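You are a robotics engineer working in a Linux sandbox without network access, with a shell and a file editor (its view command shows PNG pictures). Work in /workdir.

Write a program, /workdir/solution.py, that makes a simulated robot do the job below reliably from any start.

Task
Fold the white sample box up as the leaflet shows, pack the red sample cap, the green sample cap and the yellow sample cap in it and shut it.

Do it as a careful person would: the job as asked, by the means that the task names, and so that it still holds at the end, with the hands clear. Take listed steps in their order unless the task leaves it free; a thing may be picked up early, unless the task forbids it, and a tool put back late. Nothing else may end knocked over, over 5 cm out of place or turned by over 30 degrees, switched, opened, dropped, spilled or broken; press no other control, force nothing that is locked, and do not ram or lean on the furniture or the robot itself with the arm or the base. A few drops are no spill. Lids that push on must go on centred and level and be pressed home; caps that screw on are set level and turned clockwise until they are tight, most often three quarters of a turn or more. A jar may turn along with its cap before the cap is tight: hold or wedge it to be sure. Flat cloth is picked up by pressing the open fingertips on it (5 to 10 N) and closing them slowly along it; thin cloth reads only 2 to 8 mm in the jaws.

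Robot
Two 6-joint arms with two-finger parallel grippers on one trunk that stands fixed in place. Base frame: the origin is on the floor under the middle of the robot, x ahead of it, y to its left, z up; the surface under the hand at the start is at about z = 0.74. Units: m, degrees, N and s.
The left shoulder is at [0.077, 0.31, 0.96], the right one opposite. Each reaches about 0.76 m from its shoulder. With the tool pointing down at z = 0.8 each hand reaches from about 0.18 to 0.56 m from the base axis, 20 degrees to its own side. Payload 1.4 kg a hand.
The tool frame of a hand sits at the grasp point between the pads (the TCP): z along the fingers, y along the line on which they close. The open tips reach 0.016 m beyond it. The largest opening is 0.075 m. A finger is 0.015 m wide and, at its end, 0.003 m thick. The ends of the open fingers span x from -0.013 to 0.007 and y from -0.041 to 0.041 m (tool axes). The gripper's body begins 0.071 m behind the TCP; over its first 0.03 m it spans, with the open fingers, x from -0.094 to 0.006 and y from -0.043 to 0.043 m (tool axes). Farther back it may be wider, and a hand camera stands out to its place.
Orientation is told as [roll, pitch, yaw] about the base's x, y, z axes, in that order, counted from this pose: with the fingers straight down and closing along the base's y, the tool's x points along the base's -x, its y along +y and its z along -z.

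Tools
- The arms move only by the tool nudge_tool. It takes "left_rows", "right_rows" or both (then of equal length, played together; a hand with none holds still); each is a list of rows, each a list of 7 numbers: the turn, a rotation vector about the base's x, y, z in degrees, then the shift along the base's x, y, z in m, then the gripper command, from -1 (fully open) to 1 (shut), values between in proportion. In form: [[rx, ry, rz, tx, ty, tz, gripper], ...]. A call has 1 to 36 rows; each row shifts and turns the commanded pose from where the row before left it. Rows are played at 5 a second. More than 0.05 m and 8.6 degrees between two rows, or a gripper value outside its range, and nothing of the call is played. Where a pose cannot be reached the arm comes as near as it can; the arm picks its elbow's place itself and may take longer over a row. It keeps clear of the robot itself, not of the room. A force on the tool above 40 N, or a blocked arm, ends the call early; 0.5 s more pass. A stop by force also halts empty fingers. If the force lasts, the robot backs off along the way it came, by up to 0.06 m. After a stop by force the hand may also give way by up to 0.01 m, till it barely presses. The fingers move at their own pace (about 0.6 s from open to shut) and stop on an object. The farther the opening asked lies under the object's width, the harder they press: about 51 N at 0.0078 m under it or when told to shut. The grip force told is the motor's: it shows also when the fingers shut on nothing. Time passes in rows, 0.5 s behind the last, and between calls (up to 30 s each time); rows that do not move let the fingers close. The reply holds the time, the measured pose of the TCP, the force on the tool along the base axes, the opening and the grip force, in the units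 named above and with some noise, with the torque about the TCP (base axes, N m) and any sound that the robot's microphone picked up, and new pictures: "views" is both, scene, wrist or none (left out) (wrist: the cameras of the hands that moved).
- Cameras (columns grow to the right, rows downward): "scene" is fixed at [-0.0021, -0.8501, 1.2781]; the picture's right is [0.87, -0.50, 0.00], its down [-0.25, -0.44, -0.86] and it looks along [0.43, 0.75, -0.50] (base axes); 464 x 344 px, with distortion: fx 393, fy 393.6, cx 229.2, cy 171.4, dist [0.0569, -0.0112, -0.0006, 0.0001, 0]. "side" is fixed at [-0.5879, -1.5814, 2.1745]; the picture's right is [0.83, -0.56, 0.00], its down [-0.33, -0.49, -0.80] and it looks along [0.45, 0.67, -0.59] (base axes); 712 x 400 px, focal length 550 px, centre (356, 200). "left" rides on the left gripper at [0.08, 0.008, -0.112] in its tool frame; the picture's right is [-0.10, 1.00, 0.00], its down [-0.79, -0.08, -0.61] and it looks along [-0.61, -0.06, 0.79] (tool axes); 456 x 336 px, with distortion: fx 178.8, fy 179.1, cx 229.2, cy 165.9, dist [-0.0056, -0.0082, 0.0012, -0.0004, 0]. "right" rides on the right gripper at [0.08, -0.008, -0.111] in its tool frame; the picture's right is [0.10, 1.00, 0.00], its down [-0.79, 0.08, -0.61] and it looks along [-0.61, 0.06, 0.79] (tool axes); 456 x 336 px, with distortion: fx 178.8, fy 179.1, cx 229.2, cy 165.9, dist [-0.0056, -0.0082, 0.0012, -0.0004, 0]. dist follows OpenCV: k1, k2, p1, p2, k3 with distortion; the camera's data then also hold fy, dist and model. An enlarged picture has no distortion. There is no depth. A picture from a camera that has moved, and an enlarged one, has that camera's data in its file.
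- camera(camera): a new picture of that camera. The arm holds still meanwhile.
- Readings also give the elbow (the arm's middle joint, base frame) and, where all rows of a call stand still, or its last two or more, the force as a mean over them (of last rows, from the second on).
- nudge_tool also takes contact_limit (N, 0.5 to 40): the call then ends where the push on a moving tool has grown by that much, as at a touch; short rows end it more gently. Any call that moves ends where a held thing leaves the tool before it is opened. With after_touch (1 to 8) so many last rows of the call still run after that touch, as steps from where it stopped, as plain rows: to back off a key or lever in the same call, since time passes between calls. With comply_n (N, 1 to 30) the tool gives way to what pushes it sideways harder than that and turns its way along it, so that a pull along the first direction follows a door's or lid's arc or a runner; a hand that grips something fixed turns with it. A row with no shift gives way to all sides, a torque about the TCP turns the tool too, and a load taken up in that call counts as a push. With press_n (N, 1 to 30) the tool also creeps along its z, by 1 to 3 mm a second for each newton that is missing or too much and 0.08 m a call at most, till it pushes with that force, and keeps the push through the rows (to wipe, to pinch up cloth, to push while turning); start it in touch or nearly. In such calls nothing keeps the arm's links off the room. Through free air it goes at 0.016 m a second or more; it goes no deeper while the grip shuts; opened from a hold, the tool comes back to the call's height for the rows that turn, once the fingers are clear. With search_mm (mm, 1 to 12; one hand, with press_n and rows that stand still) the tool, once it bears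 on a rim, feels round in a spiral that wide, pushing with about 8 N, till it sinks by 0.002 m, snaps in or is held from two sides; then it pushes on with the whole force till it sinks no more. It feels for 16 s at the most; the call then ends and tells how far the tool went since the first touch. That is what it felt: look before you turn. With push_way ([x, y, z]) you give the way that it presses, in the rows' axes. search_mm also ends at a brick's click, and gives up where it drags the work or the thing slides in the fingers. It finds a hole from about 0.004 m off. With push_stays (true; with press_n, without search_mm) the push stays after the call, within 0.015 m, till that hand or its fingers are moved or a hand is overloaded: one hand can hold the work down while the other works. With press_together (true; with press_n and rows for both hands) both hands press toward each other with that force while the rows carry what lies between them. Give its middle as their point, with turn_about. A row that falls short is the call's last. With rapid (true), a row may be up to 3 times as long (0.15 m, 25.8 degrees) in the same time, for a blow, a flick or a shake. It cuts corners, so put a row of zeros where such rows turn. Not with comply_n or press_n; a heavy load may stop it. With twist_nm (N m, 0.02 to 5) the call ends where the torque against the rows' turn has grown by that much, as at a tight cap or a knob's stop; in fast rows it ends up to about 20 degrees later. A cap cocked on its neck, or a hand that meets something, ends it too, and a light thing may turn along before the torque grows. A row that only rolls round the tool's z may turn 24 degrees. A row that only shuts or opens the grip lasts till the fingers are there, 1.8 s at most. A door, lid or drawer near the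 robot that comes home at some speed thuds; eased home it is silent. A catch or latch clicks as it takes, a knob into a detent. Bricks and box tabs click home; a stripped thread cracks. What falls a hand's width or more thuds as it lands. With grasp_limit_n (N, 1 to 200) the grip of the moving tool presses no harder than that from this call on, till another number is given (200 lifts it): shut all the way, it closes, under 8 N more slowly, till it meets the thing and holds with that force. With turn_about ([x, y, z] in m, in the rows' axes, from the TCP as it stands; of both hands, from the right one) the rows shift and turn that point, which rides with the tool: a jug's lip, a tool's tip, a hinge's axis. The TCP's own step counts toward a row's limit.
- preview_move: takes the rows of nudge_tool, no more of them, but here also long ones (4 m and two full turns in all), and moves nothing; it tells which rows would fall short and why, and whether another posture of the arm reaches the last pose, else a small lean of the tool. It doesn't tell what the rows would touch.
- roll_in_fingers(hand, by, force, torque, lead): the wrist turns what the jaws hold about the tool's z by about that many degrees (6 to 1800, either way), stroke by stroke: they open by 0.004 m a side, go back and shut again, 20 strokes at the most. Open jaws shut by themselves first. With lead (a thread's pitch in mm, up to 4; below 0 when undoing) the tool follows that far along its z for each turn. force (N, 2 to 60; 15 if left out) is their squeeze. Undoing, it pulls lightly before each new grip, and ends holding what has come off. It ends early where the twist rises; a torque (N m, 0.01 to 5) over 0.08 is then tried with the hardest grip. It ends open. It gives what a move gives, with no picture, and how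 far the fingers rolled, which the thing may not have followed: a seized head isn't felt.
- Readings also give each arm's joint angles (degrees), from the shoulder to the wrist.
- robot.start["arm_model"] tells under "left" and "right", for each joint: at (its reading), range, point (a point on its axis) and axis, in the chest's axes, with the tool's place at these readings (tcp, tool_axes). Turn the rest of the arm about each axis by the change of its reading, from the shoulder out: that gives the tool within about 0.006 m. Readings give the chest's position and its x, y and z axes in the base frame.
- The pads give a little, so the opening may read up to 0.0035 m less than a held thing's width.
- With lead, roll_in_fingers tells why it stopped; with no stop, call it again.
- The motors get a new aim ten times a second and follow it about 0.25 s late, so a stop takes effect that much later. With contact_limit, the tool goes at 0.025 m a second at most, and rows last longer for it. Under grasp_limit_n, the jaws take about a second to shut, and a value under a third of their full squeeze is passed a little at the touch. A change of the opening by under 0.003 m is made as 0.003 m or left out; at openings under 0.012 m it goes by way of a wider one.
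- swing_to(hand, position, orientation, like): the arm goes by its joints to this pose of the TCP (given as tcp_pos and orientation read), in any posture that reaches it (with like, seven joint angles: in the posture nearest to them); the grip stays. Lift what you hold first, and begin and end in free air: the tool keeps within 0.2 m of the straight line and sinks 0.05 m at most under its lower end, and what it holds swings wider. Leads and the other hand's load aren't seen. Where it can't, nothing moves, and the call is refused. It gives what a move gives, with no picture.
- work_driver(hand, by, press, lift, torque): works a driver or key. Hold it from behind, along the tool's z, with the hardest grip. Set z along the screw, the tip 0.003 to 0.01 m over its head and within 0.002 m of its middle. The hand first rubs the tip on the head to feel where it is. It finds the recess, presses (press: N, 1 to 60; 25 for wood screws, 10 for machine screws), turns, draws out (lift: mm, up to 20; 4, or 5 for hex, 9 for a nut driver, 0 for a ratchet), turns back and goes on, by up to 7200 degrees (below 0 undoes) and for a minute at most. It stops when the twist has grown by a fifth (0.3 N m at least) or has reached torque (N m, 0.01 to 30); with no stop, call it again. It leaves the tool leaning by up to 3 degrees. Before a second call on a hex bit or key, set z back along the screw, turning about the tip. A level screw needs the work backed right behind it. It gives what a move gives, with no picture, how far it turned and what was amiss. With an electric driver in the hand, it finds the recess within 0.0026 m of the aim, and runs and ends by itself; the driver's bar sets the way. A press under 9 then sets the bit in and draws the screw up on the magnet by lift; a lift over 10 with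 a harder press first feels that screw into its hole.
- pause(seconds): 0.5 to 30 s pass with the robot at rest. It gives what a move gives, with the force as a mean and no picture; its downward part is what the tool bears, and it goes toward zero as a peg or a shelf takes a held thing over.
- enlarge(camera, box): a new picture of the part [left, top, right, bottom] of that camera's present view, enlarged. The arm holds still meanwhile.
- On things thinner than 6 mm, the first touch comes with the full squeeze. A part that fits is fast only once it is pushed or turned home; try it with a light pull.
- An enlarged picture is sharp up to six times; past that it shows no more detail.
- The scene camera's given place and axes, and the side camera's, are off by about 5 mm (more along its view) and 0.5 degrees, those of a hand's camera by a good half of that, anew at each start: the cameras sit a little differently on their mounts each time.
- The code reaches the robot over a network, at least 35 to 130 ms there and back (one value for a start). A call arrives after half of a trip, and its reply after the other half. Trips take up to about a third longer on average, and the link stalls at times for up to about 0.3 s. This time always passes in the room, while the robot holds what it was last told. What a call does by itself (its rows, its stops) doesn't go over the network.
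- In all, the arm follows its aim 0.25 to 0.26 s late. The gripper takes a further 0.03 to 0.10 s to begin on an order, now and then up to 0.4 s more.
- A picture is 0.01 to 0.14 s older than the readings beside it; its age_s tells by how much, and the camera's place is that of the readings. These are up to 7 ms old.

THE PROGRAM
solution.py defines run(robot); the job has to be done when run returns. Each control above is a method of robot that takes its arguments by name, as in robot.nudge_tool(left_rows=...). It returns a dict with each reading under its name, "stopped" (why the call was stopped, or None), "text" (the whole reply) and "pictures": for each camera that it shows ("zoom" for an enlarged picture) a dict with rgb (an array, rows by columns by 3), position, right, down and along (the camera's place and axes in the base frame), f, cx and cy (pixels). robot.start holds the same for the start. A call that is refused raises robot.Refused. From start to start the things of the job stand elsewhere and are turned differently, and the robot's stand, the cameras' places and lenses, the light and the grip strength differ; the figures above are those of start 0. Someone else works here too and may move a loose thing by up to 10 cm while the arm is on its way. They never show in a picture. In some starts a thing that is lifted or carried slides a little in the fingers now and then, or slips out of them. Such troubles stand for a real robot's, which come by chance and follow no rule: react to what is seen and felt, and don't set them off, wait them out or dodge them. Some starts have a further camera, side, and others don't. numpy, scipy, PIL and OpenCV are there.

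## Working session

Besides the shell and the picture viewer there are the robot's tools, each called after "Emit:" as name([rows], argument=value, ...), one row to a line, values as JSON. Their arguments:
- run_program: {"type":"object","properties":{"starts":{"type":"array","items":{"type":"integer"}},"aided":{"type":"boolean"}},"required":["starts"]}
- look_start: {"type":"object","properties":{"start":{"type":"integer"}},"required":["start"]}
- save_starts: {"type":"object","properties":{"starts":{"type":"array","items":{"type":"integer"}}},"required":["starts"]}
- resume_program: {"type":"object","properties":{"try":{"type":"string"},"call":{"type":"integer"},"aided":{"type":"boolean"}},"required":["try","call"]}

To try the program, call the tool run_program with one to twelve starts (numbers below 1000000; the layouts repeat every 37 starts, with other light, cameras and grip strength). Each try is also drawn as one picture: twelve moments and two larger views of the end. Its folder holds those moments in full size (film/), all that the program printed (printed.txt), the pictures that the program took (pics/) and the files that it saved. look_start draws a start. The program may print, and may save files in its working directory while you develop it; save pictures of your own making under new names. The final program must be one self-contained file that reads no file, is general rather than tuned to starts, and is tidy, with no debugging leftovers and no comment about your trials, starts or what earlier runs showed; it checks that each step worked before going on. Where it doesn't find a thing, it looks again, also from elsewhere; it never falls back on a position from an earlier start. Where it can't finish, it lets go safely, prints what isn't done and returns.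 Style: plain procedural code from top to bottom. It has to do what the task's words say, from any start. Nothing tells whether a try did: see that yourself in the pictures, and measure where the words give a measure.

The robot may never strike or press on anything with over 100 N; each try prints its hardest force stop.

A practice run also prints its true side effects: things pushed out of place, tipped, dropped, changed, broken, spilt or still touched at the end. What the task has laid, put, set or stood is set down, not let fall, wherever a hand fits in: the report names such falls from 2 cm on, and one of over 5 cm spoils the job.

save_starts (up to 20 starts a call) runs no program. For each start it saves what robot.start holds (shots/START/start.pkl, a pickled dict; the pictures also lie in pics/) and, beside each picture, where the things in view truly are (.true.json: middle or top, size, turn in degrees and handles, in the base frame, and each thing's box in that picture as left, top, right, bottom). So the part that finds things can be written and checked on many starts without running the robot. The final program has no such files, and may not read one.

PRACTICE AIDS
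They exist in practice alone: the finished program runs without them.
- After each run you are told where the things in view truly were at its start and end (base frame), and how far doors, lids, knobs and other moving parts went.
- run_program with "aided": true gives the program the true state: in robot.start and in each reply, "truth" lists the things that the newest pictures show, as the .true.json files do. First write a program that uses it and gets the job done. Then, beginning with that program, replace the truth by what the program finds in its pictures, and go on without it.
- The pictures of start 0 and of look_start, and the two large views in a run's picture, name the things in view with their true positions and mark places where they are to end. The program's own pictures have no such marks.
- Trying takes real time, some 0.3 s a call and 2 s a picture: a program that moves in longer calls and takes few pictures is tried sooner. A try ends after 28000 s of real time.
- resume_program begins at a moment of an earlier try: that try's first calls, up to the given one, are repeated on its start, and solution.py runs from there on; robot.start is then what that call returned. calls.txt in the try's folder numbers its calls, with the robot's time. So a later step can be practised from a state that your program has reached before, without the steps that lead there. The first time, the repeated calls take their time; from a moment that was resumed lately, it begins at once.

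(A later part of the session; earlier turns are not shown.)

```bash
cd /workdir; cat dev/lib.py
```

```text
import numpy as np, cv2, pickle, time, json, os
from scipy.spatial.transform import Rotation as Rot
R0=np.diag([-1.,1,-1]); HANDS=('left','right'); S={}; st={}
TIP=np.array([0,0,0.016]); KP=np.array([80,80,80,10,10,10.]); JI=[0,1,3,4,5,6]
def rv(v): return Rot.from_rotvec(np.radians(np.asarray(v,float))).as_matrix()
def Rz(a): return rv([0,0,a])
def Rx(a): return rv([a,0,0])
def Ry(a): return rv([0,a,0])
def cs(a): return np.cos(np.radians(a)),np.sin(np.radians(a))
def gw(w): return float(np.clip(1-2*w/75.,-1,1))
def read_pose(r,h):
    return np.array(r[h+'_tcp_pos']), Rot.from_euler('xyz',r[h+'_orientation'],degrees=True).as_matrix()@R0
def arm_setup(start):
    S['arm']={}
    for h in HANDS:
        m=start['arm_model'][h]; c=np.array(start['chest position']); A=np.array(start['chest axes']).T
        ax=np.array(m['axis'])[JI]@A.T; ax/=np.linalg.norm(ax,axis=1)[:,None]
        U,_,V=np.linalg.svd(A@np.array(m['tool_axes']).T)
        S['arm'][h]=dict(at=np.array(m['at'])[JI],rng=np.array(m['range'])[JI],pt=np.array(m['point'])[JI]@A.T+c,ax=ax,tcp=A@m['tcp']+c,R=U@V)
def rodr(a,t):
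    K=np.array([[0,-a[2],a[1]],[a[2],0,-a[0]],[-a[1],a[0],0]]); return np.eye(3)+np.sin(t)*K+(1-np.cos(t))*K@K
def fk(h,q,full=False):
    m=S['arm'][h]; R=np.eye(3); t=np.zeros(3); pts=[]; axs=[]
    for i in range(6):
        pts.append(R@m['pt'][i]+t); axs.append(R@m['ax'][i])
        Q=rodr(m['ax'][i],np.radians(q[i]-m['at'][i]))
        t=t+R@(m['pt'][i]-Q@m['pt'][i]); R=R@Q
    p=R@m['tcp']+t; Rt=R@m['R']
    if not full: return p,Rt
    pts=np.array(pts); axs=np.array(axs)
    return p,Rt,pts,axs,np.vstack([np.cross(axs,p-pts).T,axs.T])
def ik(h,p,R,q0=None):
    m=S['arm'][h]
    if q0 is None:
        a=np.degrees(np.arctan2(p[1]-m['pt'][0][1],p[0]-m['pt'][0][0]))*m['ax'][0][2]
        q0=[a,45,85,40,90,0]
    q=np.array(q0,float)
    for it in range(60):
        pc,Rc,_,_,J=fk(h,q,True)
        e=np.r_[p-pc,0.2*Rot.from_matrix(R@Rc.T).as_rotvec()]
        if np.linalg.norm(e)<2e-5: break
        J=J*np.array([1,1,1,.2,.2,.2])[:,None]
        dq=np.degrees(np.linalg.solve(J.T@J+1e-5*np.eye(6),J.T@e))
        q=np.clip(q+dq*min(1,20/np.abs(dq).max()),m['rng'][:,0],m['rng'][:,1])
    return q,np.linalg.norm(e)
def loaded(h,p,R,F,at=TIP):
    q,e=ik(h,p,R)
    if e>1e-3: print('IK!',h,p.round(3),q.round(0),round(e,4))
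    p1,R1,pts,axs,J=fk(h,q,True)
    tau=np.cross(axs,p1+R1@at-pts)@np.asarray(F,float)
    p2,R2=fk(h,q+np.degrees(tau/KP))
    return p+p2-p1,R2@R1.T@R
def begin(robot,start,frm=None):
    s=pickle.load(open('/workdir/shots/%d/start.pkl'%start,'rb')) if frm else robot.start
    S.update(robot=robot,r=robot.start,start=s,n=0,hist={}); arm_setup(s)
    S['cmd']={h:list(read_pose(s,h)) for h in HANDS}; S['grip']={h:-1.0 for h in HANDS}
    if frm:
        S['n']=frm[1]; S['hist']=pickle.load(open('/workdir/runs/%s/hist.pkl'%frm[0],'rb'))
        k=S['hist'][frm[1]]; S['cmd']=k['cmd']; S['grip']=k['grip']; st.update(k['st'])
        S['hist']={n:v for n,v in S['hist'].items() if n<=frm[1]}
        if 'left_tcp_pos' not in S['r']: S['r']=[v['r'] for n,v in sorted(S['hist'].items()) if 'left_tcp_pos' in v['r']][-1]
        for h in HANDS: st['hp'+h]=W(*tipnow(h))
def call(name,**kw):
    r=getattr(S['robot'],name)(**kw); S['n']+=1
    if 'left_tcp_pos' in r: S['r']=r
    bad=bool(r.get('stopped'))
    if bad:
        print('STOP',r['stopped'])
        if 'measured one' in r['stopped']:
            for h in HANDS:
                if h+'_rows' in kw: S['cmd'][h]=list(read_pose(r,h))
    for k in r:
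        if 'sound' in k or 'heard' in k: print('SOUND',S['n'],r[k])
        if 'reach' in k: print('REACH',S['n'],k[:60],str(r[k])[:80]); bad=True
    S['hist'][S['n']]=pickle.loads(pickle.dumps(dict(cmd=S['cmd'],grip=S['grip'],st=st,r={k:v for k,v in r.items() if k not in('pictures','text','truth')})))
    pickle.dump(S['hist'],open('hist.pkl','wb'))
    if bad and not st.get('lax'): loc('abort'); raise SystemExit
    return r
def mkrows(h,poses,v,wv):
    rows=[]; p0,Ra=S['cmd'][h]; out=[]
    for p,R,g in poses:
        w=np.degrees(Rot.from_matrix(R@Ra.T).as_rotvec())
        n=max(1,int(np.ceil(np.linalg.norm(p-p0)/v-1e-6)),int(np.ceil(np.linalg.norm(w)/wv-1e-6)))
        for i in range(1,n+1):
            rows.append([float(x) for x in (*(w/n),*((p-p0)/n),g)]); out.append((p0+(p-p0)*i/n,rv(w*i/n)@Ra,g))
        p0,Ra=p,R
    return rows,out
def move(v=0.012,wv=8,hold=0,views=None,extra={},**tg):
    RR={h:mkrows(h,P,v,wv) for h,P in tg.items()}; n=max(len(x[0]) for x in RR.values())+hold
    for h,(rows,out) in RR.items():
        k=n-len(rows); rows+=[[0,0,0,0,0,0,out[-1][2]]]*k; out+=[out[-1]]*k
    for i in range(0,n,36):
        kw={h+'_rows':RR[h][0][i:i+36] for h in RR}
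        if views and i+36>=n: kw['views']=views
        for h in RR:
            p,R,g=RR[h][1][min(n,i+36)-1]; S['cmd'][h]=[p,R]; S['grip'][h]=g
        r=call('nudge_tool',**kw,**extra)
        if r['stopped']: break
    return r
def jpath(h,p,R,g,frm=None):
    frm=frm or S['cmd'][h]
    q0,_=ik(h,*frm[:2]); q1,e=ik(h,p,R)
    n=max(1,int(np.abs(q1-q0).max()/7)+1,int(np.linalg.norm(p-frm[0])/0.035)+1)
    return [(*fk(h,q0+(q1-q0)*i/n),g) for i in range(1,n)]+[(p,R,g)]
def travel(views=None,**tg):
    return move(v=0.048,wv=8.5,views=views,**{h:jpath(h,*t) for h,t in tg.items()})
def project(pic,P):
    d=np.asarray(P,float)-pic['position']
    x=d@pic['right']/(d@pic['along']); y=d@pic['down']/(d@pic['along'])
    if pic.get('dist') is not None:
        k1,k2,p1,p2,k3=pic['dist']; r2=x*x+y*y; k=1+k1*r2+k2*r2*r2+k3*r2**3
        x,y=x*k+2*p1*x*y+p2*(r2+2*x*x),y*k+p1*(r2+2*y*y)+2*p2*x*y
    return np.stack([pic['f']*x+pic['cx'],pic.get('fy',pic['f'])*y+pic['cy']],-1)
def zoom(P=None,rad=0.16,cam='scene'):
    P=W(0,0,30) if P is None else W(*P)
    pic=S['start']['pictures'][cam]
    u=project(pic,P); k=rad*pic['f']/((np.asarray(P)-pic['position'])@pic['along'])
    H,Wd=pic['rgb'].shape[:2]
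    box=[max(0,u[0]-k*1.33),max(0,u[1]-k),min(Wd,u[0]+k*1.33),min(H,u[1]+k)]
    return call('enlarge',camera=cam,box=[int(b) for b in box])
def truth(r=None):
    if r is None: r=zoom()
    L=r['truth'] if isinstance(r['truth'],list) else r['truth']['things']
    return {t['name'].replace('white sample box','box').replace('box ',''):t for t in L}
def angles(T): return ' '.join('%s=%.0f'%(''.join(w[0] for w in k.split()),t['now']) for k,t in T.items() if 'now' in t and abs(t['now'])>0.9)
def loc(tag='loc',r=None,upd=True):
    T=truth(r); b=T.get('box')
    if b and upd: st['c']=np.array([*b['centre'][:2],0.74]); st['B']=Rz(b['yaw'])
    b=b or {}
    print('#%d'%S['n'],tag,b.get('centre'),b.get('yaw'),b.get('tilt') or '',angles(T)); return T
def W(x,y,z): return st['c']+st['B']@np.array([x,y,z])/1000
def ori(cam,lx=0,ly=0,tx=0,ty=0):
    # camera side toward box azimuth cam; body leans (lx,ly); then leans on by (tx,ty)
    return st['B']@rv([-ty,tx,0])@rv([-ly,lx,0])@Rz(cam+180)@R0
def finger(R,d,w):
    # tip of the finger that lies toward box direction d
    return np.array([0,np.sign(R[:,1]@(st['B']@np.array([d[0],d[1],0.])))*w/2000,0.016])
def tp(h,P,R,F=(0,0,0),w=0,at=TIP,wc=None):
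    return (*loaded(h,W(*P)-R@at,R,st['B']@np.array(F,float),at),gw(w if wc is None else wc))
def tipnow(h,at=TIP):
    p,R=read_pose(S['r'],h); return (p+R@at-st['c'])@st['B']*1000
def sh(tag,h):
    r=S['r']; w=r[h+'_gripper_width']
    a,b=[tipnow(h,TIP+[0,s*w/2,0]).round(1) for s in(1,-1)]
    print('#%d'%S['n'],tag,h[0],a,b if w>0.004 else '','F',(np.array(r[h+'_contact_force'])@st['B']).round(0),'w',round(w*1000,1),r[h+'_grasp_force'])
np.set_printoptions(suppress=True,linewidth=200)
```

```bash
cd /workdir; cat dev/ops.py
```

```text
UP=np.array([0,0,1.])
def other(h): return 'left' if h=='right' else 'right'
def reset(h): st['b'+h]=np.zeros(3); st['w'+h]=np.zeros(3)
def aim(h,P,R,F=(0,0,0),w=0,at=TIP,wc=None):
    p,Rr,g=tp(h,P,R,F,w,at,wc)
    return p+st.get('b'+h,0),rv(st.get('w'+h,np.zeros(3)))@Rr,g
def learn(h,P,R,at=TIP,mask=(1,1,1),cap=0.08,rot=True,gain=1):
    e=(np.array(P,float)-tipnow(h,at)); 
    b=st.get('b'+h,0)+gain*st['B']@(e*mask)/1000
    if rot:
        Rm=read_pose(S['r'],h)[1]; w=gain*np.degrees(Rot.from_matrix(R@Rm.T).as_rotvec())
        st['w'+h]=st.get('w'+h,0)+w; b=b-np.cross(np.radians(w),R@at)
    st['b'+h]=b*min(1,cap/np.linalg.norm(b)); return e
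def settle(h,P,R,w=0,at=TIP,tol=1.5,v=0.025,n=3):
    for i in range(n):
        move(**{h:[aim(h,P,R,w=w,at=at)]},v=v,hold=1)
        e=learn(h,P,R,at,gain=1 if i==0 else 0.7)
        if np.linalg.norm(e)<tol: break
def hold(h,P,R,N=18,side=(0,0),w=0):
    reset(h)
    travel(**{h:tp(h,(P[0],P[1],P[2]+75),R,w=w)})
    move(**{h:[tp(h,(P[0],P[1],P[2]+8),R,w=w)]},v=0.025)
    st['hold'+h]=(P,R,w,N)
    move(**{h:[tp(h,P,R,(0,0,-2),w)]},v=0.004,hold=1)
    move(**{h:[holdpose(h,side)]},v=0.025,hold=1); sh('hold',h)
    st['hp'+h]=W(*tipnow(h)); st['hc']=st['c'].copy()
def holdpose(h,side):
    P,R,w,N=st['hold'+h]; p0=tp(h,P,R,w=w)[0]
    while True:
        out=tp(h,P,R,(*side[:2],-N),w)
        if np.linalg.norm(out[0]-p0)<0.118 or N<8: return out
        N-=1
def follow(h):
    d=W(*tipnow(h))-st['hp'+h]; d[2]=0; st['c']=st['c']+d; st['hp'+h]=st['hp'+h]+d
def unhold(h,up=90):
    P,R,w,N=st['hold'+h]
    move(**{h:[tp(h,P,R,w=w),tp(h,(P[0],P[1],up),R,w=w)]},v=0.025); st['hold'+h]=None
def pinch(h,C,d,L,R,top=30,N=24,Q=16):
    C=np.array([*C,0.]); d=np.array([*d,0.]); B=st['B']
    def pose(x,z,a,w,F=0,wc=None,f=0):
        Rr=B@rv(a*np.cross(d,UP))@B.T@R; at=finger(R,-d,w)
        p=W(*(C+x*d+z*UP))-Rr@at
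        return (*loaded(h,p,Rr,[0,0,-F],at*[1,1-2*f,1]),gw(w if wc is None else wc))
    w0=min(75,L+26); x=L+6-w0; a=-2.5
    travel(**{h:pose(x,70,a,w0)})
    move(**{h:[pose(x,10,a,w0)]},v=0.025)
    move(**{h:[pose(x,3,a,w0,2,f=.5)]},v=0.003,hold=1)
    move(**{h:[pose(x,3,a,w0,N,f=.3)]},v=0.02,hold=1); sh('down',h)
    move(**{h:[pose(x,3,a,w0,N,0,f=.3)]},hold=7,extra=dict(grasp_limit_n=Q)); sh('close',h)
    w=S['r'][h+'_gripper_width']*1000; x=(tipnow(h,finger(R,-d,w))-C)@d
    move(**{h:[pose(x,3,a,w-max(a,0)*0.1,N,0) for a in np.linspace(-1,top,9)]},wv=5,v=0.03,hold=1); sh('lift',h)
    ok=S['r'][h+'_grasp_force']>3
    move(**{h:[pose(x,3,top,w,6,75)]},v=0.04,hold=1)
    move(**{h:[pose(x-8,12,top,w,0,75),pose(x-8,30,10,75)]},v=0.02,extra=dict(grasp_limit_n=200))
    return ok
def fold(h,C,d,L,R,end,k=0.0032,jam=0,w=60,pre=5):
    C=np.array([*C,1.5]); d=np.array([*d,0.]); o=other(h); at=finger(R,d,w); reset(h); r=L-9
    def pose(x,z,F=(0,0,0)): return aim(h,C+x*d+(z-1.5)*UP,R,F,w,at)
    travel(**{h:pose(L+12,60)})
    settle(h,C+(L+10)*d+6*UP,R,w,at,v=0.02,n=2)
    move(**{h:[pose(L+8,0,-2*UP)]},v=0.006,hold=1); sh('tbl',h)
    move(**{h:[pose(L,0,-2*UP-(pre+1.5)*d),pose(L,0,-0.5*UP-pre*d)],o:[holdpose(o,0.7*pre*d)]},v=0.012,hold=1); sh('pre',h); follow(o)
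    def wp(th):
        c,s=cs(th); n=-s*d+c*UP; e=c*d+s*UP; M=k*(0.45*th+12)*min(1,th/15)+jam*np.interp(th,[135,145,160],[0,0.33,0.6])
        if th<=80: P=C+L*e-1.5*n-np.interp(th,[35,75],[0,L-r])*UP; F=M/L*1000*n-e*np.interp(th,[35,70],[pre,0])
        else: P=C+r*e-2.5*n; F=M/r*1000*(n+np.interp(th,[130,150],[0,-0.2])*e)
        return P,R,w,at,F
    T=[10,22,35,50,65,80,95,110,125,137]+list(np.arange(144,end,7 if jam else 12))+[end,end]
    trace(h,[wp(t) for t in T],o,show=(1,3,len(T)-1),cap=0.04); sh('over',h); reset(h)
    move(**{h:[aim(h,wp(a)[0]+3*UP,R,(0,0,0),w,at) for a in np.linspace(end-15,95,5)]+[pose(12,r+5),pose(16,80)],o:[holdpose(o,(0,0))]},v=0.02); return loc('back')
def earpt(sx,sy,ths,phi,s,r,off):
    c,sn=cs(ths); e=np.array([sx*c,0,sn]); n=np.array([-sx*sn,0,c]); Y=np.array([0,sy,0.])
    c,sn=cs(phi); u=c*Y+sn*n; m=-sn*Y+c*n
    return np.array([sx*86.4,sy*88.2,1.5])+s*e+r*u-off*m,m
def ear(h,sx,sy,ths,R,phi0=0,end=158,s=28,r=44,give=9):
    reset(h); o=other(h)
    def pt(phi,off=7): return earpt(sx,sy,ths+give*cs(phi)[0]*np.clip((phi-phi0)/25,0,1),phi,s,r,off)
    def pose(phi,off=7,up=0): return aim(h,pt(phi,off)[0]+[0,0,up],R)
    travel(**{h:pose(phi0,22,up=55)}); move(**{h:[pose(phi0,22,up=55)]},hold=3)
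    move(**{h:[pose(phi0,22)]},v=0.02)
    trace(h,[(pt(a)[0],R,0,TIP,np.interp(a,[phi0,end],[0.3,1.4])*pt(a)[1]) for a in np.linspace(phi0,end,10)],o,cap=0.03,show=(9,)); reset(h)
    move(**{h:[pose(a) for a in np.linspace(end-15,70,4)]+[pose(60,up=55)]},v=0.02); return loc('back')
def drag(T,c1,yaw1,N=6):
    for h,(P,R) in T.items():
        if st.get('hold'+h) is None: hold(h,P,R,N)
    c0=st['c'].copy(); y0=np.degrees(np.arctan2(st['B'][1,0],st['B'][0,0])); dy=(yaw1-y0+180)%360-180
    p0={h:W(*T[h][0]) for h in T}; st['c']=np.array([*c1,0.74]); st['B']=Rz(yaw1); D={h:W(*T[h][0])-p0[h] for h in T}; L={h:[] for h in T}
    for t in np.linspace(0,1,6):
        st['c']=c0+t*(np.array([*c1,0.74])-c0); st['B']=Rz(y0+t*dy)
        for h,(P,R) in T.items(): L[h].append(tp(h,P,R,0.35*N*D[h]/np.linalg.norm(D[h])@st['B']-N*UP))
    move(**L,v=0.012,wv=3,hold=1)
    for h in T: sh('dragged',h)
    move(**{h:[tp(h,P,R,-N*UP),tp(h,P,R),tp(h,(P[0],P[1],90),R)] for h,(P,R) in T.items()},v=0.02); loc('drag')
    for h in T: st['hold'+h]=None
def park(*H):
    travel(**{h:(np.array([0.27,0.4 if h=='left' else -0.4,0.96]),R0,S['grip'][h]) for h in H})
def plowfront(h,R,z0=3,L=104,w=60):
    C=np.array([0,-91.6,0.]); d=np.array([0,-1.,0]); o=other(h); at=finger(R,d,w); reset(h)
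    def pt(x,z): return C+x*d+z*UP
    def pose(x,z,F=(0,0,0)): return aim(h,pt(x,z),R,F,w,at)
    travel(**{h:pose(L+10,50)})
    settle(h,pt(L+9,z0),R,w,at,v=0.012,n=2)
    move(**{h:[pose(L,z0,-4*d)],o:[holdpose(o,3*d)]},v=0.012,hold=1); sh('pre',h); follow(o)
    def arc(th):
        c,s=cs(th); n=-s*d+c*UP; e=c*d+s*UP
        return L*c,L*s-np.interp(th,[7,45,100],[10,12,25]),2.4*n*min(1,(th-7)/15)-e*np.interp(th,[20,60],[4,0])
    T=[7,35,65,95]
    for a,b in zip(T,T[1:]):
        P=[pose(*arc(t)) for t in np.linspace(a,b,5)[1:]]; x,z,F=arc(b)
        move(**{h:P,o:[holdpose(o,-0.8*F)]},v=0.02,hold=1); follow(o)
        e=learn(h,pt(x,z),R,at,cap=0.03); loc('%d %s'%(b,e.round(0)),upd=False)
    reset(h); move(**{h:[pose(70,75),pose(90,75),pose(95,110)],o:[holdpose(o,(0,0))]},v=0.02); return loc('back')
def trace(h,path,o=None,gain=0.7,cap=0.05,lim=25,show=()):
    E=[]
    for i,(P,R,w,at,F) in enumerate(path):
        kw={h:[aim(h,P,R,F,w,at)]}
        if o: kw[o]=[holdpose(o,-0.8*np.array(F,float))]
        move(**kw,v=0.015,wv=5,hold=1)
        if o: follow(o)
        e=learn(h,P,R,at,cap=cap,gain=gain); print(*e.round(0).astype(int),sep=',',end=' ')
        if i in show: loc('',upd=False)
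        if np.linalg.norm(e)>lim: loc('lim'); raise SystemExit
def front(h,cam=0,lx=0):
    o=other(h); reset(h); d=(0,1)
    def R(l): return ori(cam,lx,0,0,-l)
    def wp(y,z,l,w,Fy=0,Fz=0): return np.array([0,y,z]),R(l),w,finger(R(l),d,w),(0,Fy,Fz)
    def pose(*a): P,Rr,w,at,F=wp(*a); return aim(h,P,Rr,F,w,at)
    travel(**{h:pose(-195,105,45,0)}); move(**{h:[pose(-195,105,45,0)]},hold=3,extra=dict(grasp_limit_n=200))
    move(**{h:[pose(-180,50,45,0)]},v=0.02)
    settle(h,(0,-150,16),R(45),n=1)
    def arc(t,r=38): c,s=cs(t); F=np.interp(t,[30,60,92],[0,2.8,4]); return (-91.6-r*c-3*s,2+r*s-3*c,np.interp(t,[30,90],[45,60]),0,F*s,F*c)
    L=[arc(t) for t in(30,45,60,75,88)]+[(-95,52,62,19,3.2,1.5),(-86,68,62,34,2.6,1.5),(-76,82,62,50,2.2,1),(-68,87,60,56,2.2,-1),(-60,81,53,58,2.5,-2.5),(-55,72,45,57,2.7,-3.2),(-52,62,36,54,2.8,-3.7)]
    L+=[(-51,53,27,50,3,-3.8),(-52,44,18,46,3.5,-3.5),(-55,35,10,41,4,-3),(-60,28,4,35,4.5,-2),(-67,24,0,28,5,-1),(-74,22,0,20,5,0),(-81,22,0,13,5,0)]
    trace(h,[wp(*x) for x in L],o,show=(4,8,9,10,11,13,15,17,18))
    p,Rr,g=pose(-81,22,0,10,5,0)
    r=move(**{h:[(p,Rr,1)]},hold=3); sh('squeeze',h); loc(upd=False)
    reset(h); move(**{h:[pose(-74,22,0,28)]},hold=2); move(**{h:[pose(-74,90,0,28)],o:[holdpose(o,(0,0))]},v=0.02); loc('done')
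def upright(h,sx,R,y=-60):
    reset(h); travel(**{h:aim(h,(sx*128,y,85),R)})
    move(**{h:[aim(h,(sx*128,y,30),R),aim(h,(sx*93,y,30),R,(-sx*1.5,0,0))]},v=0.02,hold=1); loc('up',upd=False)
    move(**{h:[aim(h,(sx*115,y,32),R),aim(h,(sx*115,y,90),R)]},v=0.02)
def plow(h,C,d,L,R,th0,r=44,Fp=4.5,w=75,Fs=(10,14,17,20,23),zend=8):
    C=np.array([*C,0.]); d=np.array([*d,0.]); o=other(h)
    at=finger(R,d,w); reset(h)
    def pt(x,z): return C+x*d+z*UP
    def pose(x,z,F=(0,0,0)): return aim(h,pt(x,z),R,F,w,at)
    c,s=cs(th0); z0=3; buy=L*s-z0
    move(**{h:[pose(L*c+10,L*s+14)]},v=0.02)
    settle(h,pt(L*c+8,z0+1),R,w,at,v=0.012,n=2)
    move(**{h:[pose(L*c+3*s,z0,-5*d)],o:[holdpose(o,4*d)]},v=0.012,hold=1); follow(o)
    def arc(th):
        c,s=cs(th); n=-s*d+c*UP; e=c*d+s*UP
        if th<=90: x=L*c+3*s; z=L*s-np.interp(th,[th0,90],[buy,L-r])+3*(1-c)
        else: x=r*c+3*s; z=3+r*s-3*c
        return x,z,Fp*n*min(1,(th-th0)/25)-e*np.interp(th,[th0,70],[5,0])
    T=[th0,50,75,95,115,135]
    for a,b in zip(T,T[1:]):
        P=[pose(*arc(t)) for t in np.linspace(a,b,2+int((b-a)/8))[1:]]; x,z,F=arc(b)
        move(**{h:P,o:[holdpose(o,-0.8*F)]},v=0.02,hold=1); follow(o)
        e=learn(h,pt(x,z),R,at,cap=0.04); print(b,e.round(0),end=' ')
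    print(); reset(h)
    for Fn in Fs:
        u=tipnow(h,at)-C; z=max(u[2]-5,zend-3); F=Fn*(-UP-0.2*d)
        move(**{h:[pose(-r+2,z,F)],o:[holdpose(o,-0.8*F)]},v=0.015,hold=1); follow(o); u=tipnow(h,at)-C; loc('%d %s'%(Fn,np.round([u@d,u[2]],1)),upd=False)
        if u[2]<zend: break
    move(**{h:[pose(r*cs(a)[0]+3,3+r*cs(a)[1]+3) for a in np.linspace(160,90,5)]+[pose(15,r+5),pose(20,80)],o:[holdpose(o,(0,0))]},v=0.02); return loc('back')
def upright(h,sx,R,y=-60,F=2.5):
    reset(h); o=other(h); travel(**{h:aim(h,(sx*118,y,90),R)})
    move(**{h:[aim(h,(sx*118,y,38),R),aim(h,(sx*92,y,38),R,(-sx*F,0,0))],o:[holdpose(o,(sx*F*0.8,0))]},v=0.02,hold=1); sh('up',h); loc('up',upd=False)
    move(**{h:[aim(h,(sx*115,y,40),R),aim(h,(sx*115,y,90),R)],o:[holdpose(o,(0,0))]},v=0.02); loc()
def ear2(h,sx,sy,R,phi0=-39,s=32,r=42,G=15):
    reset(h); o=other(h); d=(-sx,0)
    def wp(phi,off=7,F=0,up=0):
        P,m=earpt(sx,sy,90,phi,s,r,off); w=min(60,100-sx*P[0]) if phi>60 else 60
        return P-up*st['B'].T@R[:,2],R,w,finger(R,d,w),F*m
    def pose(*a,**k): P,Rr,w,at,F=wp(*a,**k); return aim(h,P,Rr,F,w,at)
    travel(**{h:pose(phi0,20,up=45)}); move(**{h:[pose(phi0,20,up=45)]},hold=1,extra=dict(grasp_limit_n=200))
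    move(**{h:[pose(phi0,20)]},v=0.02)
    trace(h,[wp(a,F=np.interp(a,[phi0,145],[0.3,1.4])) for a in np.linspace(phi0,145,9)],o,cap=0.03,show=(8,))
    P=np.array([sx*83.5,sy*50,s]); move(**{h:[aim(h,P,R)]},v=0.004,hold=6,extra=dict(grasp_limit_n=G)); sh('sq',h); loc(upd=False)
    move(**{h:[pose(a) for a in (150,130,110,90,75)]+[pose(70,up=50)]},v=0.02,extra=dict(grasp_limit_n=200)); return loc('back')
DEP=np.arange(0,60,2.)
HULL=np.array([(x,y,-d) for d in DEP for x in(6,-np.interp(d,[0,8,27,43,56],[5,13,30,45,60])) for y in np.array([1,-1])*np.interp(d,[0,8,25,39,69],[2.5,3.2,6,11,24])])
def standoff(R,m,room):
    Q=HULL@(st['B'].T@R).T
    return (Q[Q[:,2]<room]@m).max()+1.5
def ear(h,sx,sy,R,phi0=-39,end=178,s=26,r=46,give=13):
    reset(h); o=other(h)
    def pt(phi,more=0):
        ths=90-give*np.clip((phi-90)/90,0,1)**1.5; m=earpt(sx,sy,ths,phi,s,r,0)[1]
        return earpt(sx,sy,ths,phi,s,r,standoff(R,m,52-s)+more)
    def pose(phi,more=0,up=0): return aim(h,pt(phi,more)[0]+[0,0,up],R)
    travel(**{h:pose(phi0,15,up=45)}); move(**{h:[pose(phi0,15,up=45)]},hold=1); learn(h,pt(phi0,15)[0]+45*UP,R)
    move(**{h:[pose(phi0,15)]},v=0.02)
    trace(h,[(pt(a)[0],R,0,TIP,np.interp(a,[phi0,end],[0.3,1.8])*pt(a)[1]) for a in list(np.linspace(phi0+10,end,9))+[end]],o,cap=0.03,show=(9,)); reset(h)
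    move(**{h:[pose(a) for a in np.linspace(end-20,80,4)]+[pose(75,up=45)]},v=0.02); return loc('back')
def front(h,cam=0,lx=0,zs=12):
    o=other(h); reset(h); d=(0,1); st['lax']=0
    def R(l): return ori(cam,lx,0,0,-l)
    def wp(y,z,l,w,Fy=0,Fz=0): return np.array([0,y,z]),R(l),w,finger(R(l),d,w),(0,Fy,Fz)
    def pose(*a): P,Rr,w,at,F=wp(*a); return aim(h,P,Rr,F,w,at)
    travel(**{h:pose(-195,95,45,0)}); move(**{h:[pose(-195,95,45,0)]},hold=3,extra=dict(grasp_limit_n=200))
    move(**{h:[pose(-170,40,45,0)]},v=0.02)
    settle(h,(0,-140,18),R(45),n=1)
    def arc(t,r=38): c,s=cs(t); F=np.interp(t,[40,60,92],[0,2.5,4]); return (-91.6-r*c-3*s,2+r*s-3*c,np.interp(t,[30,90],[45,60]),0,F*s,F*c)
    L=[arc(t) for t in(45,60,75,88)]+[(-95,52,62,19,3.2,1.5),(-86,68,62,34,2.6,1.5),(-76,82,62,50,2.2,1),(-68,87,60,56,2.2,-1),(-60,81,53,58,2.5,-2.5),(-55,72,45,57,2.7,-3.2),(-52,62,36,54,2.8,-3.7)]
    L+=[(-51,53,27,50,3,-3.8),(-52,44,18,46,3.5,-3.5),(-55,35,10,41,4,-3),(-60,26,4,35,4.5,-2),(-67,18,0,28,5,-1),(-74,zs,0,20,5,0)]
    trace(h,[wp(*x) for x in L],o,show=(3,7,9,11,13,16)); st['lax']=1
    p,Rr,g=pose(-81,zs,0,12,2,0)
    r=move(**{h:[(p,Rr,1)]},hold=6,extra=dict(grasp_limit_n=25)); sh('squeeze',h); loc(upd=False)
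def yawnow(): return np.degrees(np.arctan2(st['B'][1,0],st['B'][0,0]))
def carry(h,Rf,c1,yaw1):
    reset(h); P=np.array([0,-88.3,30.]); travel(**{h:aim(h,P+55*UP,Rf(),w=40)}); settle(h,P+45*UP,Rf(),40,n=1)
    move(**{h:[aim(h,P,Rf(),w=40)]},v=0.02,hold=1); move(**{h:[aim(h,P,Rf())]},hold=5,extra=dict(grasp_limit_n=20)); sh('grip',h)
    c0=st['c'].copy(); y0=yawnow(); dy=(yaw1-y0+180)%360-180; L=[]
    for t in np.linspace(0,1,6)[1:]:
        st['c']=c0+t*(np.array([*c1,0.74])-c0); st['B']=Rz(y0+t*dy); L.append(aim(h,P,Rf(),(0,0,-1)))
    move(**{h:L},v=0.015,hold=1); settle(h,P,Rf(),n=2)
    move(**{h:[aim(h,P,Rf(),w=40)]},hold=3,extra=dict(grasp_limit_n=200)); move(**{h:[aim(h,P+60*UP,Rf(),w=40)]},v=0.02); loc('carried')
def pack(h,c,P,cam,lean=0):
    def Rw(a): return Rz(a)@Ry(lean)@Rz(180)@R0
    reset(h); A=(np.array([*c,0.74])-st['c'])@st['B']*1000; R=Rw(np.degrees(np.arctan2(0.3-c[1],0.06-c[0])))
    travel(**{h:aim(h,A+90*UP,R,w=75)}); settle(h,A+40*UP,R,75,n=2)
    move(**{h:[aim(h,A+6*UP,R,w=75)]},v=0.012,hold=1); move(**{h:[aim(h,A+6*UP,R)]},hold=5,extra=dict(grasp_limit_n=10)); sh('cap',h)
    move(**{h:[aim(h,A+90*UP,R)]},v=0.02); R=Rw(cam+yawnow()); P=np.array([*P,0.]); reset(h)
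    travel(**{h:aim(h,P+90*UP,R)}); settle(h,P+45*UP,R,n=2); move(**{h:[aim(h,P+8*UP,R)]},v=0.012,hold=1)
    move(**{h:[aim(h,P+8*UP,R,w=68)]},hold=2,extra=dict(grasp_limit_n=200)); move(**{h:[aim(h,P+90*UP,R,w=68)]},v=0.02)
def plow2(h,C,d,L,R,th0,Fp=5,w=60,Fs=(7,11)):
    C=np.array([*C,0.]); d=np.array([*d,0.]); o=other(h); r=L-9
    at=finger(R,d,w); reset(h)
    def pt(x,z): return C+x*d+z*UP
    def pose(x,z,F=(0,0,0)): return aim(h,pt(x,z),R,F,w,at)
    c,s=cs(th0); z0=3; buy=L*s-z0
    travel(**{h:pose(L*c+12,L*s+25)})
    settle(h,pt(L*c+8,z0+1),R,w,at,v=0.012,n=2)
    move(**{h:[pose(L*c+3*s,z0,-5*d)],o:[holdpose(o,4*d)]},v=0.012,hold=1); follow(o)
    def arc(th):
        c,s=cs(th); n=-s*d+c*UP; e=c*d+s*UP
        if th<=90: x=L*c+3*s; z=L*s-np.interp(th,[th0,90],[buy,L-r])+3*(1-c)
        else: x=r*c+3*s; z=3+r*s-3*c
        return x,z,Fp*n*min(1,(th-th0)/25)-e*np.interp(th,[th0,70],[5,0])
    T=[th0,50,75,95,115,135,155]
    for a,b in zip(T,T[1:]):
        P=[pose(*arc(t)) for t in np.linspace(a,b,2+int((b-a)/8))[1:]]; x,z,F=arc(b)
        move(**{h:P,o:[holdpose(o,-0.8*F)]},v=0.02,hold=1); follow(o)
        e=learn(h,pt(x,z),R,at,cap=0.04); print(b,e.round(0),end=' ')
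    print(); reset(h)
    for Fn in Fs:
        F=Fn*(-UP-0.1*d)
        move(**{h:[pose(-r+2,6,F)],o:[holdpose(o,-0.8*F)]},v=0.015,hold=1); follow(o); u=tipnow(h,at)-C; loc('%d %s'%(Fn,np.round([u@d,u[2]],1)),upd=False)
    move(**{h:[pose(r*cs(a)[0]+3,3+r*cs(a)[1]+3) for a in np.linspace(160,90,5)]+[pose(15,r+5),pose(20,80)],o:[holdpose(o,(0,0))]},v=0.02); return loc('back')
def plow3(h,C,d,L,R,th0,w=60,Fs=(7,),dwell=0,end=160):
    C=np.array([*C,0.]); d=np.array([*d,0.]); o=other(h); r=L-12
    at=finger(R,d,w); reset(h)
    def pt(x,z): return C+x*d+z*UP
    def pose(x,z,F=(0,0,0)): return aim(h,pt(x,z),R,F,w,at)
    c,s=cs(th0); z0=3; buy=L*s-z0
    travel(**{h:pose(L*c+12,L*s+25)})
    settle(h,pt(L*c+8,z0+1),R,w,at,v=0.012,n=2)
    move(**{h:[pose(L*c,z0,-5*d)],o:[holdpose(o,4*d)]},v=0.012,hold=1); follow(o)
    off=(tipnow(h,at)-C)@d-L*c; print('off',off.round(1),end=' ')
    st['b'+h]=st['b'+h]-st['B']@d*off/1000
    def arc(th):
        c,s=cs(th); n=-s*d+c*UP; e=c*d+s*UP; M=3.0*(0.45*th+12)
        if th<=90: x=L*c+3*(s-0.25); z=L*s-np.interp(th,[th0,40,75,90],[buy,max(buy,8),14,9]); F=M/L*n-e*np.interp(th,[th0,70],[5,0])
        else: x=r*c+3*s; z=3+r*s-3*c; F=M/r*n
        return pt(x+off*np.interp(th,[90,150],[1,0.5]),z),R,w,at,F
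    trace(h,[arc(t) for t in(28,42,56,70,85,100,115,130,145,160) if t<=end],o,cap=0.04); print(); reset(h)
    for Fn in Fs:
        F=Fn*(-UP-0.1*d)
        move(**{h:[pose(-r,6,F)],o:[holdpose(o,-0.8*F)]},v=0.015,hold=1); follow(o); u=tipnow(h,at)-C; loc('%d %s'%(Fn,np.round([u@d,u[2]],1)),upd=False)
    if dwell: call('pause',seconds=dwell)
    move(**{h:[pose(r*cs(a)[0]+3,3+r*cs(a)[1]+3) for a in np.linspace(end,90,5)]+[pose(15,r+5),pose(20,80)],o:[holdpose(o,(0,0))]},v=0.02); return loc('back')
def plow3(h,C,d,L,R,th0,w=60,Fs=(7,),dwell=0,end=160,Fh=5.5):
    C=np.array([*C,0.]); d=np.array([*d,0.]); o=other(h); r=L-12
    at=finger(R,d,w); reset(h)
    def pt(x,z): return C+x*d+z*UP
    def pose(x,z,F=(0,0,0)): return aim(h,pt(x,z),R,F,w,at)
    c,s=cs(th0); z0=max(3,L*s-12); buy=L*s-z0
    travel(**{h:pose(L*c+12,L*s+25)})
    settle(h,pt(L*c+8,z0+1),R,w,at,v=0.012,n=2)
    move(**{h:[pose(L*c,z0,-Fh*d)],o:[holdpose(o,0.8*Fh*d)]},v=0.012,hold=1); follow(o)
    off=(tipnow(h,at)-C)@d-L*c if th0<30 else np.float64(-9); print('off',off.round(1),end=' ')
    def arc(th):
        c,s=cs(th); n=-s*d+c*UP; e=c*d+s*UP; M=np.interp(th,[60,160],[200,250])
        if th<=90: x=L*c+3*(s-0.25); z=L*s-np.interp(th,[55,75,90],[buy,buy+3,9]); F=-np.interp(th,[60,75],[Fh,4.5])*d+np.interp(th,[th0,40,60,85],[0,1.5,1.5,0])*UP
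        else: x=r*c+3*s; z=3+r*s-3*c; F=M/r*n*0.85
        return pt(x,z),R,w,at,F
    P=[]
    for t in np.linspace(th0,62,11)[1:]: x,_,_,_,F=arc(t); P.append(aim(h,x,R,F,w,at))
    move(**{h:P},v=0.02,hold=1); follow(o); print((arc(62)[0]-tipnow(h,at)).round(0)); loc(upd=False)
    C=C+off*d; trace(h,[arc(t) for t in(76,90,105,120,135,150,160) if t<=end],o,cap=0.03,gain=0.5,show=(1,)); print(); reset(h)
    for Fn in Fs:
        F=Fn*(-UP-0.1*d)
        move(**{h:[pose(-r,6,F)],o:[holdpose(o,-0.8*F)]},v=0.015,hold=1); follow(o); u=tipnow(h,at)-C; loc('%d %s'%(Fn,np.round([u@d,u[2]],1)),upd=False)
    if dwell: call('pause',seconds=dwell)
    move(**{h:[pose(r*cs(a)[0]+3,3+r*cs(a)[1]+3) for a in np.linspace(end,90,5)]+[pose(15,r+5),pose(20,80)],o:[holdpose(o,(0,0))]},v=0.02); return loc('back')

def dr(a): return np.array([0,*cs(a)])
def lidpts(T,a=None):
    a=min(90,0.84*T) if a is None else a
    H2=np.array([0,91.6,1.5])+51*dr(a); return H2,H2+173.4*dr(T)
def gripfront(h,x=0):
    reset(h); P=np.array([x,-88.3,14.]); R=ori(0,10,0,0,-3); travel(**{h:aim(h,P+75*UP,R,w=30)}); settle(h,P+55*UP,R,30,n=1)
    move(**{h:[aim(h,P,R,w=30)]},v=0.02,hold=1); move(**{h:[aim(h,P,R)]},hold=5,extra=dict(grasp_limit_n=30))
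    move(**{h:[aim(h,P,R,(0,1,-4))]},hold=1); sh('grip',h)
def liftlid(h,f,top=55):
    reset(h)
    def R(T): return ori(0,min(25,T*0.6),0,0,-(T*0.8+f-90))
    def P(T): return lidpts(T)[1]+24*dr(T+f)
    travel(**{h:aim(h,P(0)+50*UP,R(0),w=36)}); settle(h,P(0)+35*UP,R(0),36,n=1)
    move(**{h:[aim(h,P(0),R(0),w=36)]},v=0.02,hold=1); move(**{h:[aim(h,P(0),R(0))]},hold=5,extra=dict(grasp_limit_n=12)); sh('grip',h)
    move(**{h:[aim(h,P(T),R(T),0.7*dr(T+90)) for T in np.linspace(0,top,9)[1:]]},v=0.02,hold=15); sh('lifted',h); loc(upd=False)
    t=top*0.4
    move(**{h:[aim(h,P(T),R(T)) for T in np.linspace(top,t,4)[1:]]},v=0.02,hold=1); loc(upd=False)
    move(**{h:[aim(h,P(t),R(t),w=40)]},hold=2,extra=dict(grasp_limit_n=200))
    move(**{h:[aim(h,P(t)+45*dr(t+f),R(t),w=40)]},v=0.02); return loc('left')
def lidtip(T,lean,s=25):
    u=dr(max(T,90-lean)); return lidpts(T)[1]-s*u-5*dr(90+max(T,90-lean))
def raiselid(f):
    hold('left',(8,-50,3),ori(0,0,-12),12)
    liftlid('right',f); h='right'; R=ori(0,0,0,0,45); reset(h); E=lidpts(0)[1]
    travel(right=aim(h,E+[0,45,70],R)); settle(h,E+[0,20,5],R,n=2)
    move(right=[aim(h,E+[0,-20,4],R)],v=0.01,hold=1)
    def Rl(T): return ori(0,0,0,0,np.interp(T,[50,110],[45,30]))
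    for T in (25,50,75,100,122):
        move(right=[aim(h,lidtip(T,45),Rl(T),dr(T+90)*(0.3+T/150))],v=0.02,hold=1); e=learn(h,lidtip(T,45),Rl(T),gain=0.6,cap=0.03)
    loc(upd=False)
    P,RL,w,N=st['holdleft']
    move(left=[tp('left',P,RL),tp('left',(8,-60,72),RL),tp('left',(8,-160,85),ori(0,0,-35))],v=0.02); loc(upd=False); reset(h)
    move(right=[aim(h,lidtip(T,45),Rl(T),(0,-0.3,-1.3)) for T in(130,140,150,160)],v=0.012,hold=15); loc(upd=False)
    move(right=[aim(h,lidtip(T,45)+[0,0,z],Rl(T)) for T,z in((150,2),(140,6),(130,20))],v=0.02,hold=1); return loc()
def tuck(T):
    a,b,f=[T[k]['now'] if k in T else 80 for k in('back wall','lid','lid flap')]; h='left'
    R=ori(0,0,0,0,12); H=lidpts(a+b,a)[0]; yb=H[1]+9; reset('right'); travel(right=tp('right',(0,165,150),R)); move(right=[tp('right',(0,160,20),R)],v=0.03); settle('right',(0,yb+12,6),R,n=2)
    move(right=[aim('right',(0,yb,4),R),aim('right',(0,yb,0),R,(0,0,-2))],v=0.004,hold=1); move(right=[aim('right',(0,yb,0),R,(0,-1,-10))],v=0.02,hold=1); sh('stop','right'); loc(upd=False); st['holdright']=((0,yb,0),R,0,10); H=H+[0,2,1]
    RL=ori(0,0,0,0,-50); reset(h)
    def pt(t,f,a=90,off=4): return H+173.4*dr(t)+25*dr(t+f)-off*dr(t+f+90)
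    travel(left=aim(h,pt(a+b,f,a,30),RL)); settle(h,pt(a+b,f,a,12),RL,n=2)
    for t,ff,F in((a+b+5,f,0.3),(143,f+2,0.8),(152,f+5,1.5),(156,f+15,3),(159,103,4.5),(162,105,4.8),(165,104,4.8),(168,102,4.8)):
        P=pt(t,ff); u=H-P; u/=np.linalg.norm(u)
        move(left=[aim(h,P,RL,F*u-0.5*UP)],v=0.008,hold=1); e=P-tipnow(h); loc('%d %s'%(t,e.round(0)),upd=False)
    move(left=[aim(h,P,RL),aim(h,P+[0,-22,8],RL),aim(h,(0,-105,125),RL)],v=0.015,hold=1); loc()
    RL=ori(0,0,0,0,-25); reset(h)
    move(left=[aim(h,(0,-55,120),RL),aim(h,(0,-55,56),RL),aim(h,(0,-55,53),RL,(0,0,-7))],v=0.012,hold=20); loc(upd=False)
    move(left=[aim(h,(0,-55,55),RL),aim(h,(0,-55,70),RL)],v=0.004); move(left=[aim(h,(0,-55,150),RL)],v=0.02); loc()
    P,R,w,N=st['holdright']; move(right=[tp('right',P,R),tp('right',(0,140,15),R),tp('right',(0,150,120),R)],v=0.02); loc()
    call('pause',seconds=30); loc()
def lidwp(T,N=0):
    lean=np.interp(T,[50,110],[45,25]); R=ori(0,0,0,0,lean); w=np.interp(T,[55,110],[0,54]); s=np.interp(T,[50,120],[150,48])
    if T<=45: P=lidtip(T,45)
    else: P=lidpts(T)[0]+s*dr(T)-4*dr(T+90)
    F=np.interp(T,[0,90,180],[40,120,190])/s*(dr(T+90) if T<120 else dr(np.interp(T,[120,140],[235,265])))-N*UP
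    return P,R,F,w,finger(R,(0,-1),w)
def swing():
    h='right'; R=ori(0,0,0,0,45); reset(h); E=lidpts(0)[1]
    travel(right=aim(h,E+[0,45,70],R)); settle(h,E+[0,20,5],R,n=2)
    move(right=[aim(h,E+[0,-20,4],R)],v=0.01,hold=1)
    def step(T):
        P,R,F,w,at=lidwp(T); move(right=[aim(h,P,R,F,w,at)],v=0.015,hold=1); e=learn(h,P,R,at,gain=0.6,cap=0.03); loc('%d %s'%(T,e.round(0)),upd=False)
    for T in (25,45,65,85,103,120): step(T)
    P,RL,w,N=st['holdleft']
    move(left=[tp('left',P,RL),tp('left',(8,-60,72),RL),tp('left',(8,-160,85),ori(0,0,-35))],v=0.02)
    for T in (133,145,156): step(T)
    return loc()
def tuck(T):
    a,b,f=[T[k]['now'] if k in T else 90 for k in('back wall','lid','lid flap')]; h='left'
    RL=ori(0,0,0,0,-50); reset(h); H=lidpts(180)[0]
    def pt(t,f,off=4): return H+173.4*dr(t)+25*dr(t+f)-off*dr(t+f+90)
    travel(left=aim(h,pt(a+b,f,30),RL)); settle(h,pt(a+b,f,12),RL,n=2)
    for t,ff,F in((a+b,f+5,1),(158,f+15,3),(160,103,4.5),(162,105,4.8),(165,104,4.8),(168,102,4.8)):
        P=pt(t,ff); u=H-P; u/=np.linalg.norm(u); Q,R,G,w,at=lidwp(t)
        move(left=[aim(h,P,RL,F*u)],right=[aim('right',Q,R,G+[0,-0.7*F,0],w,at)],v=0.008,hold=1); e=P-tipnow(h); loc('%d %s'%(t,e.round(0)),upd=False)
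    Q,R,G,w,at=lidwp(172,2)
    move(left=[aim(h,P,RL),aim(h,P+[0,-22,8],RL),aim(h,(0,-150,125),RL)],right=[aim('right',Q,R,G,w,at)],v=0.015,hold=1); loc(upd=False)
    Q,R,G,w,at=lidwp(182,6)
    move(right=[aim('right',Q,R,G,w,at)],v=0.008,hold=20); loc(upd=False)
    move(right=[aim('right',Q+[0,2,8],R,(0,0,0),w,at)],v=0.004);  loc(upd=False)
    move(right=[aim('right',Q+[0,50,120],R,(0,0,0),w,at)],v=0.02); loc()
    call('pause',seconds=30); loc()
def rest():
    h='left'; R=ori(90,0,0,0,-43); at=np.array([-0.018,0,0.003]); reset(h); P=np.array([0,-85,55.])
    travel(left=aim(h,P+45*UP,R,at=at)); settle(h,P+10*UP,R,0,at,n=2)
    move(left=[aim(h,P,R,(0,0,-2),at=at)],v=0.004,hold=1); move(left=[aim(h,P,R,(0,1.5,-11),at=at)],v=0.015,hold=1); print('rest',tipnow(h,at).round(1))
def swing():
    h='right'; R=ori(0,0,0,0,45); reset(h); E=lidpts(0)[1]
    travel(right=aim(h,E+[0,45,70],R)); settle(h,E+[0,20,5],R,n=2)
    move(right=[aim(h,E+[0,-20,4],R)],v=0.01,hold=1)
    def step(T):
        P,R,F,w,at=lidwp(T); move(right=[aim(h,P,R,F,w,at)],v=0.015,hold=1); e=learn(h,P,R,at,gain=0.6,cap=0.03); loc('%d %s'%(T,e.round(0)),upd=False)
    for T in (25,45,65,85,103,120,133,145,154): step(T)
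    return loc()
def tuck(T):
    a,b,f=[T[k]['now'] if k in T else 90 for k in('back wall','lid','lid flap')]; h='left'
    RL=ori(90,0,0,0,-43); H=lidpts(180)[0]; A=np.array([0.006,0,0.016])
    def pt(t,f,off=1.5): return H+173.4*dr(t)+24*dr(t+f)-off*dr(t+f+90)
    move(left=[aim(h,(0,-66,63),RL,at=A),aim(h,(0,-66,70),RL,at=A),aim(h,(0,-118,72),RL,at=A)],v=0.015); settle(h,pt(a+b,f,14),RL,0,A,n=2); loc(upd=False)
    for t,ff,F in((a+b,f+5,1),(158,f+15,3),(160,103,4.5),(162,105,4.8),(165,104,4.8),(167,102,4.8)):
        P=pt(t,ff); u=H-P; u/=np.linalg.norm(u); Q,R,G,w,at=lidwp(t)
        move(left=[aim(h,P,RL,F*u,at=A)],right=[aim('right',Q,R,G+[0,-0.7*F,0],w,at)],v=0.008,hold=1); e=P-tipnow(h,A); loc('%d %s'%(t,e.round(0)),upd=False)
    Q,R,G,w,at=lidwp(172,2)
    move(left=[aim(h,P,RL,at=A),aim(h,P+[0,-22,8],RL,at=A),aim(h,(0,-150,125),RL)],right=[aim('right',Q,R,G,w,at)],v=0.015,hold=1); loc(upd=False)
    Q,R,G,w,at=lidwp(182,6)
    move(right=[aim('right',Q,R,G,w,at)],v=0.008,hold=20); loc(upd=False)
    move(right=[aim('right',Q+[0,2,8],R,(0,0,0),w,at)],v=0.004);  loc(upd=False)
    move(right=[aim('right',Q+[0,90,120],R,(0,0,0),w,at)],v=0.02); loc()
    call('pause',seconds=30); loc()
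def tuck(T):
    a,b,f=[T[k]['now'] if k in T else 90 for k in('back wall','lid','lid flap')]; h='left'; H=lidpts(180)[0]
    RL=ori(90,0,0,0,-43); A=np.array([0.006,0,0.016])
    move(left=[aim(h,(0,-66,63),RL,at=A),aim(h,(0,-66,70),RL,at=A),aim(h,(0,-140,80),RL,at=A)],v=0.02); reset(h)
    def wp(t,w,lean=32,F=(0,0,0),s=25,off=2):
        R=ori(0,8,0,0,-lean); return H+(173.4-s)*dr(t)-off*dr(t+90),R,F,w,finger(R,(0,1),w)
    def step(tag,*a,right=None,**k):
        P,R,F,w,at=wp(*a,**k); kw=dict(left=[aim(h,P,R,F,w,at)])
        if right: kw['right']=[right]
        move(**kw,v=0.01,hold=1,views='wrist'); e=P-tipnow(h,at); loc('%s %s %.0f'%(tag,e.round(0),S['r']['left_gripper_width']*1000),upd=False)
    P,R,F,w,at=wp(a+b-8,52,lean=15); travel(left=aim(h,P+[0,-60,15],R,F,w,at)); settle(h,P,R,w,at,n=2)
    step('land',157,52,lean=15,F=(0,0,-1.2))
    RR=ori(0,0,0,0,25); reset('right')
    move(right=[aim('right',(0,110,90),RR),aim('right',(0,108,42),RR)],v=0.02); settle('right',(0,102,42),RR,n=1)
    def back(F): return aim('right',(0,95,42),RR,(0,-F,0))
    step('touch',157,44,lean=18,F=(0,2,-1.5),right=back(2))
    step('push',157,39,lean=25,F=(0,4,-2.5),right=back(4))
    step('down',166,39,lean=25,F=(0,4,-2.5),right=back(4))
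    step('down',175,39,lean=25,F=(0,4,-2.5),right=back(4))
    step('open',176,55,lean=10,F=(0,0,-1.5),right=back(1))
    step('shut',181,60,lean=5,F=(0,0,-3),right=back(0.5))
    step('shut',181,60,lean=5,F=(0,0,-7),right=back(2)); step('shut',181,60,lean=5,F=(0,0,-11),right=back(2))
    call('pause',seconds=5); loc(upd=False)
    move(right=[aim('right',(0,130,50),RR),aim('right',(0,150,130),RR)],v=0.02)
    step('ease',178,60,lean=5); step('ease',174,60,lean=5); step('off',140,60,lean=5)
    call('pause',seconds=30); loc()
```

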